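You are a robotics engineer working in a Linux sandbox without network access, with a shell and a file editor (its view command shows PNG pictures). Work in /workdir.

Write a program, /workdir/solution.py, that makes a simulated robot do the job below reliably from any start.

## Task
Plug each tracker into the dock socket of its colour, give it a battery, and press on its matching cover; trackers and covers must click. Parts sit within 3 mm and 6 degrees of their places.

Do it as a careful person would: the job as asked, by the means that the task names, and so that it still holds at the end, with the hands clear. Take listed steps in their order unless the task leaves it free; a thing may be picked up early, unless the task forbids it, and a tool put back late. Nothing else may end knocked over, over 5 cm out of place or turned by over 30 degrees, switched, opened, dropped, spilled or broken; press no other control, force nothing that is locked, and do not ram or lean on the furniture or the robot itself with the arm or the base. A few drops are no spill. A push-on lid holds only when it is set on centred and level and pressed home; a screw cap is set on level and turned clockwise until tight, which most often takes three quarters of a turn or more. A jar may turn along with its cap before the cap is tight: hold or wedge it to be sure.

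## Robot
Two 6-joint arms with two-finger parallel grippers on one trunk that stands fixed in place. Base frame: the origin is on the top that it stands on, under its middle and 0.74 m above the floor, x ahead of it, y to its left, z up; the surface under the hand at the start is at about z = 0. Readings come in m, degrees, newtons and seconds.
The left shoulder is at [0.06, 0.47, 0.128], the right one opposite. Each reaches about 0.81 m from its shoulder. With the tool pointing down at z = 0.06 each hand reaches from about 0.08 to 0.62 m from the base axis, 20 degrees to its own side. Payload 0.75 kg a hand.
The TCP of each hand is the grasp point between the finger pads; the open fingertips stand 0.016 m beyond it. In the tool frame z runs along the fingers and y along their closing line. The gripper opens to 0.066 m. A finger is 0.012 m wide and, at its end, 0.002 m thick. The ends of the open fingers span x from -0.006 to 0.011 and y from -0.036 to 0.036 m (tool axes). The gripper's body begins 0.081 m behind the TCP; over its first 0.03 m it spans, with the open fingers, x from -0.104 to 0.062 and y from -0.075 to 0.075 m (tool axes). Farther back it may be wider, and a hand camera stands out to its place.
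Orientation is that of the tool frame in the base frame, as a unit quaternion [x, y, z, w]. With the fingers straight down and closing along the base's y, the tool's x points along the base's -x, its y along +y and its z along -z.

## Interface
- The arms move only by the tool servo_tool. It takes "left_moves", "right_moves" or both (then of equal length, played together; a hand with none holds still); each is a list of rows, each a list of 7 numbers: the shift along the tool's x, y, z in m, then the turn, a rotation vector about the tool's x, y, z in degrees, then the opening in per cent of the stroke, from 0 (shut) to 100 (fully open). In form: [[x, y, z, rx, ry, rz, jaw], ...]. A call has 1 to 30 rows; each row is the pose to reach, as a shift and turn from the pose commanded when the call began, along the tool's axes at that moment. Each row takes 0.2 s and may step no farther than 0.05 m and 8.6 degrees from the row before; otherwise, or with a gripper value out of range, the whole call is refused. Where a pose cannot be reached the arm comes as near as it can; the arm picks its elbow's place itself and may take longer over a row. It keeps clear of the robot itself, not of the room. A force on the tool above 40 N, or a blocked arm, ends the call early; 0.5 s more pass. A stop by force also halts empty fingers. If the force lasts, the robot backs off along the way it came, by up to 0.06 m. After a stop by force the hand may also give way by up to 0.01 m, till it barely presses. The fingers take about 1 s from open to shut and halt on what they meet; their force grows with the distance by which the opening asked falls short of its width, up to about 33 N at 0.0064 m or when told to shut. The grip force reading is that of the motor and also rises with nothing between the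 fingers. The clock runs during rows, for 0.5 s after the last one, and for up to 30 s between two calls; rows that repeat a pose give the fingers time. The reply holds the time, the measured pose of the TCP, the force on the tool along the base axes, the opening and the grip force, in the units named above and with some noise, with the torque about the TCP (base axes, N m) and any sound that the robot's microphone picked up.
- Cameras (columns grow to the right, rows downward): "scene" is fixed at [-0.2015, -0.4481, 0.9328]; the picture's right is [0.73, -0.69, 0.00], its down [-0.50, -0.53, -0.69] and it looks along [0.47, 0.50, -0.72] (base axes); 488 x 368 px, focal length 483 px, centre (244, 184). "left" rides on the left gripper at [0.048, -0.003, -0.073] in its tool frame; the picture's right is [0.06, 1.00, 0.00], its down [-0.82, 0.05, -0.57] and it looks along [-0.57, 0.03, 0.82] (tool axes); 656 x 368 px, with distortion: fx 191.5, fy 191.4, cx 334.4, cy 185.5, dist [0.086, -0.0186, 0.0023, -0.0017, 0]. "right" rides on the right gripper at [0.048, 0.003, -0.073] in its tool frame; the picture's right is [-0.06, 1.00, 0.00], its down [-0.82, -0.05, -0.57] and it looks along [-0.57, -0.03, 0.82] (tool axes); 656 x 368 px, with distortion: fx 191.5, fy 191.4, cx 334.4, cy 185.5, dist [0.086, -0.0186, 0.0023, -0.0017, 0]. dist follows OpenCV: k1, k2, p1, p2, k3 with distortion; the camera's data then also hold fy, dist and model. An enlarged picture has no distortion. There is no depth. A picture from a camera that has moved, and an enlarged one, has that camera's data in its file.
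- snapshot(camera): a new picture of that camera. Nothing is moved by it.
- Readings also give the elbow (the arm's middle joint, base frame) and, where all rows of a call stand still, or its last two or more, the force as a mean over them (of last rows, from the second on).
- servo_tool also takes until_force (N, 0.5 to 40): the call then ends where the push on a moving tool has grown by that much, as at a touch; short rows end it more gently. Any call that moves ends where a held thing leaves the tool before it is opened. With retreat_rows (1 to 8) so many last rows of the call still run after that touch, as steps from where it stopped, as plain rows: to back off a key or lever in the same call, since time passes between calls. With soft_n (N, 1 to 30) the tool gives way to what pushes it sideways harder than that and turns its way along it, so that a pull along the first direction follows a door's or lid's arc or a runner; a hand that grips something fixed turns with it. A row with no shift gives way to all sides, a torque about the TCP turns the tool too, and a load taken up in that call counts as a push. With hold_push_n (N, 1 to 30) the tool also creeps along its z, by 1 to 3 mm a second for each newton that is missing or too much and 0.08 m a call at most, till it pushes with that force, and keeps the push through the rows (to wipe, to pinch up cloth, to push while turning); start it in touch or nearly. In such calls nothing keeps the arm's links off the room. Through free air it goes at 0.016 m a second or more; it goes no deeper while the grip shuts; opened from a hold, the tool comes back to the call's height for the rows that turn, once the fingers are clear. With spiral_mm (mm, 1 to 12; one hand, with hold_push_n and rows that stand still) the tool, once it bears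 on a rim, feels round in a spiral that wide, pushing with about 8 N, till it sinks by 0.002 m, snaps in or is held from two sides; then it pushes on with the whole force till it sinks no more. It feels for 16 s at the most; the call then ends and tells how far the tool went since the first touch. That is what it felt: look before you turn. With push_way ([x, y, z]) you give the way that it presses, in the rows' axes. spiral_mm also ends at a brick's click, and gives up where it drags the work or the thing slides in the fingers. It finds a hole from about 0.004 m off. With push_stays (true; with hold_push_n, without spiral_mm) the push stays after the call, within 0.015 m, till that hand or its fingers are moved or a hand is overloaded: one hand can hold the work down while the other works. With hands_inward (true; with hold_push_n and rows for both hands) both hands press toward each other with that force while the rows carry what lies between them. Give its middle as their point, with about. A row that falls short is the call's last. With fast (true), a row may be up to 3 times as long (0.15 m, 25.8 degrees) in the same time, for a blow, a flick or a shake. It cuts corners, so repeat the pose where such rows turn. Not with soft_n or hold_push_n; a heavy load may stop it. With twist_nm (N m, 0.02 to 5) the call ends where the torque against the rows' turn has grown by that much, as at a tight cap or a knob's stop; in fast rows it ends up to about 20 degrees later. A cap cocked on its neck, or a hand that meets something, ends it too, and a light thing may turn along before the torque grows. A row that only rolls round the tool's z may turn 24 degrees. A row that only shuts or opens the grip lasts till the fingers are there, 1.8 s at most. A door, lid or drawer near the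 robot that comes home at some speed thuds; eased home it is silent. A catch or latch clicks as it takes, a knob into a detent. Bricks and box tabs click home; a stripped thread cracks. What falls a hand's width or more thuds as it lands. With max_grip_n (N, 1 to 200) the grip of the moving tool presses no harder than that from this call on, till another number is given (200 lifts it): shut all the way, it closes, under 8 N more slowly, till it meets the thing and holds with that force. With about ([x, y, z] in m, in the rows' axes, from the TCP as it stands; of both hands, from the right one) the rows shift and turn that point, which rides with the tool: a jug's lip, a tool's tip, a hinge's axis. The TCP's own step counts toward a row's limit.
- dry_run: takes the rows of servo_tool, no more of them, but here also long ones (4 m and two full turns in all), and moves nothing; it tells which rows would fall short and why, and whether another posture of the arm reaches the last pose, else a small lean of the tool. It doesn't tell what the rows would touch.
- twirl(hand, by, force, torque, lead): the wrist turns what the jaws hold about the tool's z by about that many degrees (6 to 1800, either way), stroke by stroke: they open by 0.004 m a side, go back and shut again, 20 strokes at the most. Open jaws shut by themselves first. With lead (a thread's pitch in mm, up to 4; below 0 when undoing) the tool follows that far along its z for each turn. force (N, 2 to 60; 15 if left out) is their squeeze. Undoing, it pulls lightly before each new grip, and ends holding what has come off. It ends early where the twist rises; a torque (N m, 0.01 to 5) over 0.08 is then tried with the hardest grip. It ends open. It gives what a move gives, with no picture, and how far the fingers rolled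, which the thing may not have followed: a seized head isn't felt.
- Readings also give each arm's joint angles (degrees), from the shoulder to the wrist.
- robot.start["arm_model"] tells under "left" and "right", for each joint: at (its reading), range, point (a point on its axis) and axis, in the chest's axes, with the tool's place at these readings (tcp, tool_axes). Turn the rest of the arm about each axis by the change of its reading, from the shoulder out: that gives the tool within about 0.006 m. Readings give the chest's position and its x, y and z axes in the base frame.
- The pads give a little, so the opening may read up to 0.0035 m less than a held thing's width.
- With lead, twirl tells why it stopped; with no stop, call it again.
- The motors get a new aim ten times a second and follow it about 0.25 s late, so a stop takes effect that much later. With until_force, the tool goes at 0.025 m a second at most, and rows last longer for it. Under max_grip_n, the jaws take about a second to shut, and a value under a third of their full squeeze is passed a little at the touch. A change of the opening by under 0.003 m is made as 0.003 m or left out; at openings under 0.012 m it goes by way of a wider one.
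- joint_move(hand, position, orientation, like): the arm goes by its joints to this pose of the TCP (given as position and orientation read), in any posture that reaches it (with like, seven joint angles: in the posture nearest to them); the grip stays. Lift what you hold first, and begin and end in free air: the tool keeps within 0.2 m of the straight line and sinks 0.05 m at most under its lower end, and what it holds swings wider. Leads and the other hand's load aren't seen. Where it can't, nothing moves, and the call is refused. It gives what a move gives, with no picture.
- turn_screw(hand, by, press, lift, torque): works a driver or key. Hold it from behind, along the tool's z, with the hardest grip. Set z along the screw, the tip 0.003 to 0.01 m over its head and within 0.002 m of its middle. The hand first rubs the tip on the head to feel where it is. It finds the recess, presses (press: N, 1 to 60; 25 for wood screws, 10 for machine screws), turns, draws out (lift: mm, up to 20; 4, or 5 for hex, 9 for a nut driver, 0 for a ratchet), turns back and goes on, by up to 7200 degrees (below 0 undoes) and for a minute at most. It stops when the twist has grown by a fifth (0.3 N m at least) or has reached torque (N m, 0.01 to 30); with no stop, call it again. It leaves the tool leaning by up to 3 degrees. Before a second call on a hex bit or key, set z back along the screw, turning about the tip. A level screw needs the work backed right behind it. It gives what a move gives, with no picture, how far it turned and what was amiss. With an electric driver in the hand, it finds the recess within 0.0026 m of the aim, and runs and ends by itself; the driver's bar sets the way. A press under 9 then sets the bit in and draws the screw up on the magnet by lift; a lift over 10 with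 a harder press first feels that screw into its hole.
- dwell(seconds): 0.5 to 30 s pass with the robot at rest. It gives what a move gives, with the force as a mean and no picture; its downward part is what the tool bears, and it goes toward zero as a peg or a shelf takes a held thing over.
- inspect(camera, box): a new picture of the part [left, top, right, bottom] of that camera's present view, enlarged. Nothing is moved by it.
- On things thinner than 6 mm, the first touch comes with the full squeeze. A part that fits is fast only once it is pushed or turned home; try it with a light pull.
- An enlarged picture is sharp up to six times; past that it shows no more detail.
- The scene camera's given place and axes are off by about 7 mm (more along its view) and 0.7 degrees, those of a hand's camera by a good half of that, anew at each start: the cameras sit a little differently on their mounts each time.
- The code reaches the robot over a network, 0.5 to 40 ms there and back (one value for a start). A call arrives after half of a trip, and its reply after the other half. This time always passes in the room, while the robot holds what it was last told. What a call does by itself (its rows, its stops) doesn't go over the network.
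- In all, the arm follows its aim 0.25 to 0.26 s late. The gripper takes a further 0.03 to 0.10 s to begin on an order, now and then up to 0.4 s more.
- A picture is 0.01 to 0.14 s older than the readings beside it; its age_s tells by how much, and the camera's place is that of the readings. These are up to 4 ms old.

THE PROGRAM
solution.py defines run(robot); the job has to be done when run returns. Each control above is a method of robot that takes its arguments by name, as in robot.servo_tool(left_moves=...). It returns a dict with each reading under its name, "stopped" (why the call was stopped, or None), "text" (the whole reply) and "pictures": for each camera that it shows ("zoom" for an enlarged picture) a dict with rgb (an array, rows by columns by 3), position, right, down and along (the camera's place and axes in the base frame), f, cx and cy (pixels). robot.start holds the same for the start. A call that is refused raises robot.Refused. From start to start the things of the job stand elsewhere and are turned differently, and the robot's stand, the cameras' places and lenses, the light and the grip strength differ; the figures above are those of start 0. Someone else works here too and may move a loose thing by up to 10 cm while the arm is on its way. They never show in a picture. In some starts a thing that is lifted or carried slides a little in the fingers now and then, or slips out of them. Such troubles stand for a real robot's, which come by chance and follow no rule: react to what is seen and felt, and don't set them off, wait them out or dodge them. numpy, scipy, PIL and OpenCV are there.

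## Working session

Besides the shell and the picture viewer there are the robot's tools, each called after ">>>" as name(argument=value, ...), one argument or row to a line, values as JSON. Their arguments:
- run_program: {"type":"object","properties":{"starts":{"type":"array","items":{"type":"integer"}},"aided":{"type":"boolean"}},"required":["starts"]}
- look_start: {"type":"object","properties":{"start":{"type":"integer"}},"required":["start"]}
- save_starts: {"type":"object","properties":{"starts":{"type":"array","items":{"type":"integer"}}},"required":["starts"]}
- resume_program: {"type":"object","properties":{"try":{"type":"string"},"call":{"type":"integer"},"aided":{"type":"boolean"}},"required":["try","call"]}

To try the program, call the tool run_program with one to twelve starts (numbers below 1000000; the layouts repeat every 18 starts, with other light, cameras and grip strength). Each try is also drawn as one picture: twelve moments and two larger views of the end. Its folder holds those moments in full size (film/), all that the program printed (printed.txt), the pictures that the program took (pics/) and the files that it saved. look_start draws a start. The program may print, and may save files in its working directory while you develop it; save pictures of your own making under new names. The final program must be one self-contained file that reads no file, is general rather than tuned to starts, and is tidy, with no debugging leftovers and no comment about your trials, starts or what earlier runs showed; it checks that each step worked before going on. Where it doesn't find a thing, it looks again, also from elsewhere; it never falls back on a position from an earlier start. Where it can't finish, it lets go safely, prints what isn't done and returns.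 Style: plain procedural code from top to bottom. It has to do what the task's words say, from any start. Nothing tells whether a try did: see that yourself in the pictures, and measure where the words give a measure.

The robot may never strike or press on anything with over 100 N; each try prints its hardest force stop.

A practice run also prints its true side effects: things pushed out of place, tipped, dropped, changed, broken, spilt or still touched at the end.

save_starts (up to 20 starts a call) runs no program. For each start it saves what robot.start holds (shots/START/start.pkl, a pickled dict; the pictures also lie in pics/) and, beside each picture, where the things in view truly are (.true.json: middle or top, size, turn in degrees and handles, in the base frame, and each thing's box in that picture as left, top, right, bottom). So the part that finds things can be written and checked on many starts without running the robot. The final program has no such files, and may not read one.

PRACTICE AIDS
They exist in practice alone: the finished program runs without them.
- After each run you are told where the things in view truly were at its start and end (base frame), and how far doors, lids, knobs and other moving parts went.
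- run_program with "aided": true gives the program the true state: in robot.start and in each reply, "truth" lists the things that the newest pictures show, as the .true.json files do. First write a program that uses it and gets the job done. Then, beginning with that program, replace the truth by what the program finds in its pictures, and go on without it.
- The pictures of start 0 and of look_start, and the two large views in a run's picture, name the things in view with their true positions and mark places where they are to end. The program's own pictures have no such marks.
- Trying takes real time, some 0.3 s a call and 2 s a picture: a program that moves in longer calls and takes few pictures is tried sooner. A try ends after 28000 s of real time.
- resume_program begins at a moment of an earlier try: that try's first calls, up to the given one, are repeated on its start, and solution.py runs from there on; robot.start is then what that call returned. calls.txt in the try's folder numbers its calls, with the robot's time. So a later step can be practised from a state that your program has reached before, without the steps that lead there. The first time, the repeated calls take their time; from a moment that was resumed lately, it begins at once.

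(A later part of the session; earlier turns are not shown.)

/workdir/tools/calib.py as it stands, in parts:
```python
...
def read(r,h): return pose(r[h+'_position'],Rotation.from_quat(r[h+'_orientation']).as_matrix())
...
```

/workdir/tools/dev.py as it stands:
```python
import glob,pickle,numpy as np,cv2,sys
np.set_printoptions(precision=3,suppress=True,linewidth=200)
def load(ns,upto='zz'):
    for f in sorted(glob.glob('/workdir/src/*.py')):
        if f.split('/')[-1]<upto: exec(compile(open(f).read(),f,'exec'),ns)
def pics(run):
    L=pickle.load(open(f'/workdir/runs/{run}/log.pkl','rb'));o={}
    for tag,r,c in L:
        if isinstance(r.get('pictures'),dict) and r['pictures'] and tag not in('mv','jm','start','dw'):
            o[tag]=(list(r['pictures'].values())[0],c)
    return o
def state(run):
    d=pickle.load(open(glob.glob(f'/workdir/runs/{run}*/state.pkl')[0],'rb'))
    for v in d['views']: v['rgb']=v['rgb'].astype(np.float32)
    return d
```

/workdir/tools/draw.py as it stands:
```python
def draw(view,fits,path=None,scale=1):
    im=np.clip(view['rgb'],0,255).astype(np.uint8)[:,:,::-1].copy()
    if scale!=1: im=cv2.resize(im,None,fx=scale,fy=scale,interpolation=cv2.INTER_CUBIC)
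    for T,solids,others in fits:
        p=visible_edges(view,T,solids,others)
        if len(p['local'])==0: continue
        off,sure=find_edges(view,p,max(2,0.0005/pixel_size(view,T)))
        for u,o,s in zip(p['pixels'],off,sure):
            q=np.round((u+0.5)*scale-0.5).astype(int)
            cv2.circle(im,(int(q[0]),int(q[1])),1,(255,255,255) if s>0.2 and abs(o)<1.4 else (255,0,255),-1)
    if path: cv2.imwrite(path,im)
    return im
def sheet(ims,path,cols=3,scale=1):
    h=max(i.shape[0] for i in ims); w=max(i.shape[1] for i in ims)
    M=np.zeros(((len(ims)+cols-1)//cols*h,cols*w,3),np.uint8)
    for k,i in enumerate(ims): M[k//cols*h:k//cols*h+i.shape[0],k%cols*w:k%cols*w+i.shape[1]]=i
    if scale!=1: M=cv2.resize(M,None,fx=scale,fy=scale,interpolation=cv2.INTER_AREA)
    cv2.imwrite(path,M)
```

```bash
cd /workdir; cat runs/012_start0/printed.txt | cut -c1-260
```

```text
left mount [-4.66 -2.95 -1.42 -0.37  0.03  0.33] 0.9765625
right mount [-4.4  -2.39 -1.62 -0.05  0.09  0.03] 1.0
no dock
no dock
left 11 0.15; left 10 0.12; left 12 0.09; left 11 0.08; no dock
right 12 0.08; right 10 0.08; right 10 0.11; right 12 0.13; right 10 0.22; left [ 2.29  0.06  0.13 -3.6  -3.13 -0.42] [ 0.25  0.22 -0.4   0.18  0.23  0.01] [[ 0.04 -0.11 -0.04 -0.24 -0.28  0.16]
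 [ 0.12  0.67  0.72 -0.48  0.19  0.29]]
right [-0.44 -0.71  0.04 -1.99  2.82 -0.41] [-0.01 -0.36  0.14 -0.18  0.38 -0.01] [[ 0.13 -0.18 -0.14 -0.58 -0.05  0.21]
 [ 0.33  0.8   0.89 -0.77  0.2   0.45]]
pick tracker blue left lean 45.0 0.049600000000000005 [ 77.  31.  96. -20.  94. 154.] True
  refit [ 4.1 -1.8  0.3  0.4 -0.3 -1.1] 0.98 385
  settle [ 0.8 -1.4  5.1] [ 0.4 -0.9  0.2] [ 0.4 -0.9  0.2 -0.3  0.   0.1]
  refit [-0.1  0.1  0.1  0.2 -0.1  0.2] 0.64 455
  settle [-0.1  0.7  0.7] [-0.1  0.7  0.7  0.4 -0.2  0.1]
  refit [-0.2  0.4  0.4  0.   0.2  0.5] 0.39 455
  grip 0.0493 32.4 None
  in hand [ 0.7  0.1 -0.5  0.5 -0.3 -0.2] 0.39 383 w 0.0493
  in hand [-0.1 -0.3 -0.1  0.4  0.6  0.8] 0.47 371 w 0.0493
put [0.16 0.14 0.01] [ 95.   5. 141. -71.  45. -50.] True
  in hand [ 0.   0.  -0.1 -0.1  0.  -0.1] 0.71 381 w 0.0493
  settle [0.2 2.4 3.7] [ 0.5  0.5 -0.1] [ 0.5  0.5 -0.1  0.1 -0.2  0.2]
  down 0.002 [ 0.2 -0.3  2.7 -0.3 -0.1 -0.1] [-2.4 -2.9  7. ]
  down -0.001 [ 0.7 -1.1  0.3 -0.3 -0.2 -0.4] [-2.5 -0.6 11.3]
  down -0.004 [ 0.6 -1.2  0.2 -0.4 -0.5 -0.3] [ 2.2 10.7 17.4]
  in hand [-0. -0. -0.  0. -0.  0.] 0.66 381 w 0.0493
  refit [-0.3  0.6 -0.5  0.6  0.9 -0.1] 0.84 378
  refit [-0.3 -0.1  0.7  0.1 -0.1 -0. ] 0.97 366
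pick tracker blue left lean 0.0 0.049600000000000005 [ 70.   9. 117.   4.  57.  42.] True
  refit [-0.  -0.3 -0.  -0.1  0.   0. ] 0.99 368
  settle [ 2.3 -3.6  5.8] [ 0.2 -1.7 -0.4] [ 0.6 -0.8 -0.8] [ 0.6 -0.8 -0.8 -0.1 -0.1 -0.5]
  refit [ 0.2 -0.1 -0.3  0.1  0.  -0. ] 0.98 457
  settle [ 0.7 -0.6 -0.2] [ 0.7 -0.6 -0.2 -0.4 -0.2 -0. ]
  refit [-0.1 -0.1 -0.4  0.1  0.1  0.1] 0.92 395
  grip 0.0491 32.9 None
  in hand [-0.5  0.  -0.1 -0.1  0.  -0.1] 0.84 394 w 0.0491
  in hand [ 0.   0.  -0.  -0.1 -0.  -0. ] 0.84 394 w 0.0491
insert left True
  in hand [ 0.  -0.   0.1  0.1  0.1  0. ] 0.88 322 w 0.0491
  dock [-0.2 -0.1 -1.2 -0.   0.   0.1] 1.0 247 miss [-1.7 -0.2  8.1 -0.1 -0.1 -0.1]
  settle [ 0.2 -0.3  0.5] [ 0.2 -0.3  0.5  0.   0.1  0. ]
  in hand [ 0.   0.1 -0.  -0.   0.   0. ] 0.89 314 w 0.0491
  dock [ 0.2  0.1 -0.1 -0.1  0.   0. ] 1.0 217 miss [-1.1  0.4 -0.8 -0.  -0.1  0.1]
  settle [ 0.1  0.2 -1.2] [ 0.1  0.2 -1.2  0.2 -0.1  0.1]
  in hand [-0.   0.   0.  -0.1 -0.1 -0.1] 0.91 314 w 0.0491
  dock [ 0.1 -0.1 -0.3 -0.1  0.   0. ] 1.0 212 miss [-0.6  1.  -1.1  0.  -0.1  0.1]
  settle [ 0.2  0.3 -0.6] [ 0.2  0.3 -0.6  0.1  0.   0.2]
  in hand [-0. -0.  0.  0.  0.  0.] 0.9 314 w 0.0491
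  dock [ 0.1 -0.1 -0.3 -0.1  0.   0. ] 1.0 212 miss [-0.6  0.9 -0.8  0.  -0.1  0.1]
  settle [ 0.6 -0.7  0.4] [ 0.4 -1.2  1. ] [-0.2 -0.7  0.4] [-0.3 -0.6  0.4] [-0.9  0.7  1.1 -0.1  0.1 -0.2]
  in 0.012 [ 0.1 -0.  11.7 -0.2 -0.1 -0.1] [ 1.9 -3.8  5.7] [0.29, 0.3, -0.02] []
  in 0.008 [ 0.1 -0.1  9.5 -0.2 -0.1  0.1] [-1.4  0.6  6.2] [0.23, 0.08, -0.02] []
  in 0.004 [ 0.7 -0.1  3.8 -0.1  0.  -0.1] [ 2.6 -3.8  5.6] [0.31, 0.21, -0.04] []
  in 0.0 [ 0.5 -0.2  0.7  0.   0.   0.1] [3.4 0.1 6.1] [0.21, 0.21, -0.01] []
  in hand [ 0.7  0.  -0.3  0.1  1.2  0.1] 0.82 253 w 0.0491
  push 0 [ 0.9 -0.6 -0.4  0.1 -1.5  0.1] [-4.6 -0.4 -8.1] [ 4.3 -2.1 18.5] [0.33, 0.09, 0.01] ['heard: snap']
  push 1 [ 0.9 -0.5 -0.6 -0.3 -1.7  0. ] [ -4.6  -0.5 -13.9] [ 3.7 -1.6 26. ] [0.73, 0.36, 0.03] []
  push 2 [ 0.8 -0.5 -0.7 -0.5 -1.8  0. ] [ -4.6  -0.5 -19.7] [ 0.7  1.1 32.9] [0.72, 0.21, -0.02] []
  push 3 [ 1.2 -0.2 -2.2 -0.8 -2.2 -0. ] [ -5.   -0.9 -24.1] [-2.6  5.4 39.2] [0.64, 0.25, 0.09] []
  push 4 [ 1.3 -0.3 -3.  -0.9 -2.2 -0.1] [0. 0. 0.] [-5.1  4.6 -5.1] [-0.44, -0.38, 0.03] ['stops so far: 1, the hardest at 44 N', 'stopped in row 3 (left hand): the force on the tool passed its limit at 44 N (the readings are from after the stop); the command
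  in hand [-0.7 -0.2 -2.6  0.9 -0.2 -0.1] 0.93 232 w 0.0491
['stops so far: 1, the hardest at 44 N'] [ 0.7 -0.4 -0.5  0.1 -2.  -0. ]
  refit [-0.8  0.4 -1.1 -0.  -0.1 -0.1] 0.93 229
  refit [ 0.4  0.  -0.4 -0.  -0.   0. ] 0.82 255
pick battery yellow left lean 10.0 0.0117 [77. 40. 66. 10. 85. 37.] True
  refit [-0.2 -0.6 -2.7  0.4  0.5 -0.9] 0.87 447
  settle [-0.3 -1.7  8.8] [-0.4  0.4  0.5] [-0.4  0.4  0.5 -0.1  0.1 -0.4]
  refit [-0.2  0.2  1.  -0.1  0.1 -0. ] 0.95 441
  settle [ 0.1 -0.3  0.9] [ 0.1 -0.3  0.9 -0.2 -0.4  0.3]
  refit [ 0.4 -0.2 -0.1 -0.1 -0.   0.1] 0.86 403
  grip 0.0108 32.7 None
  in hand [ 0.5  0.1 -1.5  2.   0.1 -0.3] 0.66 420 w 0.0108
  in hand [ 0.3 -0.6 -0.2  1.   0.4  0.2] 0.69 447 w 0.0108
put [0.16 0.   0.  ] [78. 38. 71. -2. 83. -8.] False
  in hand [ 0.  -0.4 -0.   0.6  0.   0.1] 0.69 448 w 0.0108
  settle [-0.2  0.3  4.1] [-0.3  0.5  0.1] [-0.3  0.5  0.1 -0.2 -0.  -0.1]
  down 0.002 [ 1.1  1.7  1.8  0.1  0.1 -0.3] [-5.  18.   0.7]
  down -0.001 [ 1.   1.2  0.4  0.1  0.1 -0.3] [-2.4 14.   5.2]
  down -0.004 [ 0.9  0.3  0.6 -0.2 -0.2  0.3] [-1.8 19.7  9.6]
  in hand [-0.4 -0.7  0.3  1.2 -0.6  0.4] 0.77 452 w 0.0108
  refit [ 1.6 -0.9 -0.7 -0.2 -0.7 -0.2] 0.69 547
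  refit [ 0.1 -0.3 -1.2 -0.3  0.  -0.1] 0.87 602
pick battery yellow left lean 1.0 0.0296 [75. 30. 84.  4. 68. 77.] True
  refit [ 1.3  0.6  0.5  0.5 -0.6 -0. ] 0.77 643
  settle [0.2 1.1 1.9] [-0.9  0.2 -2.3] [ 1.8  0.4 -0.1] [-0.2  0.4 -0.4] [-0.2  0.4 -0.4  0.2 -0.1 -0.2]
  refit [-0.   0.1  0.5  0.2 -0.7  0.1] 0.83 600
  settle [-0.2 -0.4 -1.2] [-0.2 -0.4 -1.2  0.1  0.  -0.3]
  refit [ 0.4  0.1  0.   0.  -0.2  0. ] 0.78 601
  grip 0.0288 33.1 None
  in hand [ 0.1  0.  -1.1 -0.1 -0.3  0.1] 0.71 480 w 0.0288
  in hand [ 0.1  0.1 -0.1 -0.2 -0.  -0.1] 0.7 481 w 0.0288
put [0.16 0.   0.  ] [ 76.  31.  82.   4.  70. -12.] True
  in hand [-0.   0.1  0.2 -0.3  0.1 -0.1] 0.75 490 w 0.0288
  settle [-1.2 -0.1  4. ] [-0.4 -0.  -0.3] [-0.4 -0.  -0.3 -0.   0.2  0.1]
  down 0.002 [ 0.2 -0.1  2.6 -0.  -0.1  0.1] [ 0.3 -3.3  5.8]
  down -0.001 [ 0.2  0.2  0.5 -0.  -0.1  0. ] [-0.6  1.7  9.9]
  down -0.004 [ 0.7 -0.8  0.4 -0.4 -0.1  0. ] [ 3.1 -8.2 17.4]
  in hand [-0.1  0.2  0.2 -0.4  0.1 -0.1] 0.79 502 w 0.0288
  refit [-0.8 -0.2  0.  -0.5  0.1  0.1] 0.75 601
  refit [ 0.1 -0.1 -1.  -0.   0.  -0.2] 0.79 647
pick battery yellow left lean 1.0 0.0296 [ 76.  31.  83.   3.  69. -11.] True
  refit [-0.1  0.2 -0.3  0.1 -0.1 -0. ] 0.8 615
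  settle [-0.8  0.4  0.6] [-0.8  0.4  0.6  0.4  0.1  0.2]
  refit [ 0.   0.1  0.4 -0.2 -0.   0.1] 0.87 600
  settle [ 0.8  0.5 -1.1] [ 0.8  0.5 -1.1  0.3  0.1 -0.1]
  refit [-0.1 -0.4  0.8  0.1  0.4  0. ] 0.81 600
  grip 0.0288 32.8 None
  in hand [ 0.2  0.9 -0.2  0.1 -0.5  0.1] 0.73 475 w 0.0288
  in hand [ 0.   0.  -0.  -0.1 -0.  -0. ] 0.73 475 w 0.0288
put [0.16 0.   0.  ] [ 76.  32.  82.   3.  70. -12.] True
  in hand [-0. -0.  0.  0.  0. -0.] 0.74 475 w 0.0288
  settle [ 0.5 -0.1  3.1] [-0.1 -0.  -0.4] [-0.1 -0.  -0.4 -0.   0.1  0.1]
  down 0.002 [-0.   0.1  2.5  0.1 -0.   0.1] [ 0.9 -3.3  6.2]
  down -0.001 [-0.7 -0.2  0.6  0.1 -0.   0.1] [ 3.2 -6.9 10.8]
  down -0.004 [-0.7 -0.9  0.5 -0.3 -0.2  0.1] [ 2.7 -9.8 17.9]
  in hand [-0.   0.2  0.  -0.3  0.  -0.1] 0.64 475 w 0.0288
  refit [-0.7 -0.5 -0.  -0.6  0.3  0.2] 0.78 601
  refit [-0.2  0.3 -1.3  0.  -0.2 -0.3] 0.78 632
pick battery yellow left lean 1.0 0.0296 [ 76.  31.  83.   3.  69. -11.] True
  refit [-0.1  0.  -0.3  0.  -0.1  0. ] 0.79 634
  settle [1.5 0.4 3.4] [ 0.4  0.4 -0.5] [ 0.4  0.4 -0.5 -0.  -0.2 -0. ]
  refit [ 0.8 -0.2  0.5 -0.2 -0.1  0.1] 0.88 600
  settle [-0.3 -0.1 -1.1] [-0.3 -0.1 -1.1  0.1 -0.  -0.2]
  refit [-0.5  0.2  1.1  0.1  0.3  0.3] 0.82 600
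  grip 0.0288 32.8 None
  in hand [-0.1  0.1  0.2 -0.5 -0.3 -0.2] 0.72 474 w 0.0288
  in hand [ 0.1 -0.2 -0.3  0.4 -0.1  0.1] 0.68 476 w 0.0288
put [0.16 0.   0.  ] [ 76.  32.  82.   3.  70. -12.] True
  in hand [ 0. -0. -0.  0. -0.  0.] 0.72 476 w 0.0288
  settle [0.1 0.9 3.7] [ 0.4  0.9 -1.4] [ 0.4  0.9 -1.4  0.3 -0.   0.1]
  down 0.002 [ 0.7 -0.4  3.   0.  -0.   0.1] [ 0.9 -3.   5.5]
  down -0.001 [ 0.5 -0.8  0.6 -0.  -0.   0.5] [ 1.6  0.4 10.8]
  down -0.004 [ 1.  -2.   0.6 -0.6 -0.2  0.2] [ 2.3 -3.9 12.5]
  in hand [-0.1  0.2  0.3 -0.4  0.1 -0.1] 0.69 474 w 0.0288
  refit [-0.9 -0.3 -0.3 -0.3  0.1  0.1] 0.76 594
  refit [-0.1  0.3 -1.3  0.   0.  -0.2] 0.78 633
pick battery yellow left lean 1.0 0.0296 [ 76.  31.  82.   3.  69. -11.] True
  refit [ 0.1 -0.   0.2  0.  -0.  -0. ] 0.78 621
  settle [ 0.6  2.  -1.2] [-0.3 -2.4  1.8] [-0.7 -1.9  1.1] [0.9 0.8 0. ] [ 0.9  0.8  0.   0.  -0.2 -0.2]
  refit [-0.3 -0.4  0.3 -0.2 -0.   0.1] 0.86 600
  settle [ 0.4  0.4 -2.8] [-0.4  1.  -0.1] [-0.4  1.  -0.1  0.1  0.  -0.1]
  refit [-0.1  0.3  1.3  0.1  0.3  0.1] 0.83 600
  grip 0.0288 32.8 None
  in hand [-0.3 -1.1 -0.5 -0.1 -0.5 -0.4] 0.72 501 w 0.0288
  in hand [-0.1 -0.1  0.2  0.4  0.1  0.2] 0.81 490 w 0.0288
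insert left True
  in hand [ 0.  -0.2 -0.1  0.5 -0.   0.2] 0.77 392 w 0.0288
  dock [ 0.3 -0.5 -0.4 -0.1  0.1  0. ] 1.0 231 miss [-0.7 -1.6 12.3 -1.3 -0.  -0.1]
  settle [ 0.3 -0.4  0.9] [-1.2  0.  -0.8] [-0.6  1.  -1. ] [-0.6  0.3 -1.1] [ 0.2  0.2  0.6  0.  -0.2 -0.2]
  in hand [ 0.1  0.1 -0.3 -0.2 -0.1 -0.1] 0.81 392 w 0.0288
  dock [ 0.3 -0.5 -0.2 -0.1  0.2 -0. ] 1.0 215 miss [ 0.2  0.5  0.5  0.3 -0.2 -0.2]
  in 0.016 [-2.3 -2.1 16.5 -0.5  0.2  0.1] [ 1.7 -3.2  6.8] [0.34, 0.2, -0.06] ['stops so far: 1, the hardest at 44 N']
  in 0.012 [-1.5 -1.6 16.  -0.5  0.1 -0.2] [-1.9 -0.8 11.9] [0.06, 0.26, -0.01] ['stops so far: 1, the hardest at 44 N']
  in 0.008 [-0.9 -1.7 15.7 -0.8 -0.4 -0.3] [ 3.4 -5.2 22.7] [0.11, 0.45, -0.07] ['stops so far: 1, the hardest at 44 N']
  in 0.004 [ 0.1 -2.  15.5 -1.  -0.8 -0.2] [-3.5  2.2 25.9] [0.15, 0.35, -0.09] ['stops so far: 1, the hardest at 44 N']
  in 0.0 [ 4.2 -1.5 12.8 -1.5 -1.5  0.2] [-4.3  4.2 30.4] [-0.05, 0.22, -0.09] ['stops so far: 1, the hardest at 44 N']
  in hand [ 4.6 -0.5 -2.7  1.6 10.4 -0.3] 0.74 456 w 0.0293
  push 0 [ 8.8 -1.1 12.9 -3.3  8.4  0.7] [ -7.3   6.1 -38.2] [ 1.   0.7 33.6] [-0.01, 0.27, -0.02] ['stops so far: 1, the hardest at 44 N']
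  push 1 [12.4 -1.3  8.  -3.7  7.8  0.9] [-11.    6.2 -39.2] [ 3.1  0.2 32.3] [-0.02, 0.14, 0.01] ['stops so far: 1, the hardest at 44 N']
  in hand [ 7.9 -0.5 -4.7  0.8 11.5  0.8] 0.41 461 w 0.0293
['stops so far: 1, the hardest at 44 N'] [10.6 -1.6  9.2 -4.2 19.3  0.2]
  refit [ 0.1 -0.   0.   0.   0.  -0. ] 0.0 432
  refit [ 0.1  0.3 -0.   0.   0.  -0.1] 0.14 506
pick cover blue left lean 0.0 0.049600000000000005 [-15.   0. 132.   4.  50. -71.] True
  refit [ 9.7 -6.1 -1.1  0.1 -0.1 -1. ] 0.97 457
  settle [ 1.4  4.3 -4.6] [-4.7 -2.1 -2.8] [-0.4 -0.3 -5.2] [-1.2  0.7 -1. ] [-1.2  0.7 -1.  -0.4  0.4  0.4]
  refit [ 0.7 -5.5  0.9 -0.3  0.6 -0.3] 0.91 540
  settle [-5.8 -3.5 -7. ] [-0.5  0.7 -1.6] [-1.1 -1.1 -1.4] [-1.7 -1.3 -0.9] [-0.5 -0.1 -0.  -0.1  0.1  0. ]
  refit [-0.2 -0.3 -0.8  0.1 -0.2 -0.2] 0.92 519
  grip 0.0489 32.8 None
  in hand [-0.6  0.3 -0.7  0.3  0.1 -0. ] 0.96 559 w 0.0489
  in hand [-0.   0.1 -0.  -0.2 -0.  -0.1] 1.0 559 w 0.0489
insert left True
  in hand [-0.2  0.   0.7 -0.3 -0.3 -0.2] 0.95 396 w 0.0489
  dock [ 0.2  0.1 -0.2 -0.2 -0.1  0. ] 0.9 201 miss [ 1.9  4.5  4.6  1.  -0.8  0.6]
  settle [-0.6 -0.9 -0.7] [ 1.1  0.9 -1.4] [-0.1 -0.6  1.7] [ 0.5 -0.  -0.1] [-0.5 -0.4 -0.8  0.   0.2  0. ]
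  in hand [-0.  -0.1 -0.   0.3 -0.1  0.1] 0.98 380 w 0.0489
  dock [ 0.1  0.2 -0.4 -0.2 -0.   0. ] 0.91 208 miss [-1.5  0.1 -0.5  0.3  0.1 -0.1]
  settle [ 1.1  0.6 -0. ] [ 0.2 -0.1  0.5] [ 0.2 -0.1  0.5 -0.3 -0.1  0.1]
  in hand [-0.  -0.   0.   0.1 -0.1  0. ] 0.98 380 w 0.0489
  dock [-0.   0.1 -0.5 -0.2 -0.   0. ] 0.91 202 miss [-0.7  0.6  0.1 -0.3 -0.1  0.2]
  settle [-0.1  0.1 -1.1] [-0.1  0.1 -1.1  0.2 -0.1  0.1]
  in hand [ 0.   0.   0.  -0.1  0.  -0. ] 0.98 381 w 0.0489
  dock [ 0.2 -0.  -0.1 -0.2 -0.1  0. ] 0.9 199 miss [-1.2  0.7 -1.8  0.  -0.2 -0. ]
  settle [ 0.4 -1.   1.3] [-0.1  0.3 -1.9] [0.7 0.2 0.6] [0.2 0.8 1. ] [-0.8 -0.5  0.2 -0.2  0.  -0.1]
  in 0.022 [-0.   0.1 22.3  0.   0.3 -0.1] [ 0.3 -1.4  5.1] [0.27, 0.27, 0.03] ['stops so far: 2, the hardest at 44 N']
  in 0.018 [-0.6  0.5 18.5 -0.   0.2 -0. ] [ 3.1 -1.9  5.9] [0.32, 0.24, -0.06] ['stops so far: 2, the hardest at 44 N']
  in 0.014 [-0.8  0.2 14.6 -0.   0.2 -0.1] [ 1.5 -1.9  6.9] [0.34, 0.27, 0.01] ['stops so far: 2, the hardest at 44 N']
  in 0.01 [-0.1 -0.8 10.3 -0.3  0.1 -0.1] [ 2.4 -2.1  5.9] [0.23, 0.32, 0.0] ['stops so far: 2, the hardest at 44 N']
  in 0.006 [-0.2 -0.7  6.4 -0.1  0.1 -0.2] [ 2.7 -2.7  5.6] [0.29, 0.31, -0.04] ['stops so far: 2, the hardest at 44 N']
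  in 0.002 [-0.4 -0.4  5.1 -0.2 -0.   0.1] [-1.9  3.1 11.8] [0.46, 0.06, 0.0] ['stops so far: 2, the hardest at 44 N']
  in hand [ 0.9 -0.2  0.   0.9  3.3  0.7] 0.88 393 w 0.0489
  push 0 [-0.8 -0.7  4.3  0.5 -3.6 -0.4] [ -3.2   0.5 -15.9] [ 1.9 -4.1 22.9] [0.78, 0.11, 0.09] ['stops so far: 2, the hardest at 44 N']
  push 1 [-0.9 -0.7  4.   0.3 -3.8 -0.6] [ -3.2   0.5 -21.6] [ 1.5 -1.  28.7] [0.81, 0.15, 0.09] ['stops so far: 2, the hardest at 44 N']
  push 2 [-1.2 -0.7  2.4  0.  -4.  -0.9] [ -2.9   0.5 -25.9] [-2.6  1.3 33.1] [0.84, 0.08, 0.02] ['stops so far: 2, the hardest at 44 N']
  push 3 [ 0.6 -0.5 -4.7 -0.1 -4.2 -0.8] [ -4.8   0.2 -24.7] [-2.   3.9 29. ] [0.51, 0.33, 0.02] ['heard: snap', 'stops so far: 2, the hardest at 44 N']
  push 4 [ 0.8 -0.2 -5.8 -0.1 -4.3 -0.8] [ -5.   -0.1 -29.6] [-0.6  4.  39.2] [0.76, 0.23, 0.01] ['stops so far: 2, the hardest at 44 N']
  push 5 [ 1.  -0.4 -6.9 -0.2 -4.4 -0.8] [0. 0. 0.] [-6.1  6.7 -6.2] [-0.27, -0.38, 0.03] ['stops so far: 3, the hardest at 44 N', 'stopped in row 3 (left hand): the force on the tool passed its limit at 41 N (the readings are from after the stop); the command
  in hand [-0.9 -0.6 -6.3  2.4 -1.   0.4] 0.92 319 w 0.0489
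['stops so far: 3, the hardest at 44 N'] [ 0.7 -0.5 -0.6  2.1 -3.4 -1.3]
  refit [-0.1  0.2 -0.3 -0.1  0.1 -0. ] 0.55 336
  refit [ 0.1 -0.1 -0.4  0.1  0.1  0. ] 0.79 316
```

```bash
cd /workdir
cat > tools/show.py <<'E'
"""show.py run cols scale idx... : overlay fits of kept views"""
exec(open('/workdir/tools/dev.py').read());load(globals());exec(open('/workdir/tools/draw.py').read())
d=state(sys.argv[1]);V=d['views']
if len(sys.argv)==2: print(' '.join(f"{i}:{v['tag']}" for i,v in enumerate(V)));sys.exit()
ims=[]
for i in sys.argv[4:]:
    v=V[int(i)];im=draw(v,v.get('fits',[]));cv2.putText(im,f"{i} {v['tag']}",(4,16),0,.6,(0,255,255),1);ims.append(im)
sheet(ims,'/workdir/view/a.png',int(sys.argv[2]),float(sys.argv[3]))
E
python3 tools/show.py 012 | cut -c1-1500
```

```text
0:scene 1:dock 2:dock 3:dock 4:dock 5:dock 6:dock 7:dock 8:dock 9:dock 10:dock 11:dock 12:dock 13:refit 14:refit 15:refit 16:held 17:held 18:held 19:held 20:refit 21:refit 22:refit 23:refit 24:refit 25:held 26:held 27:held 28:held 29:held 30:held 31:held 32:held 33:refit 34:refit 35:refit 36:refit 37:refit 38:held 39:held 40:held 41:held 42:refit 43:refit 44:refit 45:refit 46:refit 47:held 48:held 49:held 50:held 51:refit 52:refit 53:refit 54:refit 55:refit 56:held 57:held 58:held 59:held 60:refit 61:refit 62:refit 63:refit 64:refit 65:held 66:held 67:held 68:held 69:refit 70:refit 71:refit 72:refit 73:refit 74:held 75:held 76:held 77:held 78:held 79:held 80:refit 81:refit 82:refit 83:refit 84:refit 85:held 86:held 87:held 88:held 89:held 90:held 91:held 92:held 93:refit 94:refit
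```

```bash
cd /workdir; python3 tools/show.py 012 4 0.62 13 15 17 19 21 25 28 31 34 38 77 78 79 81 86 90 91 92 93 94
```

```text
(no output)
```

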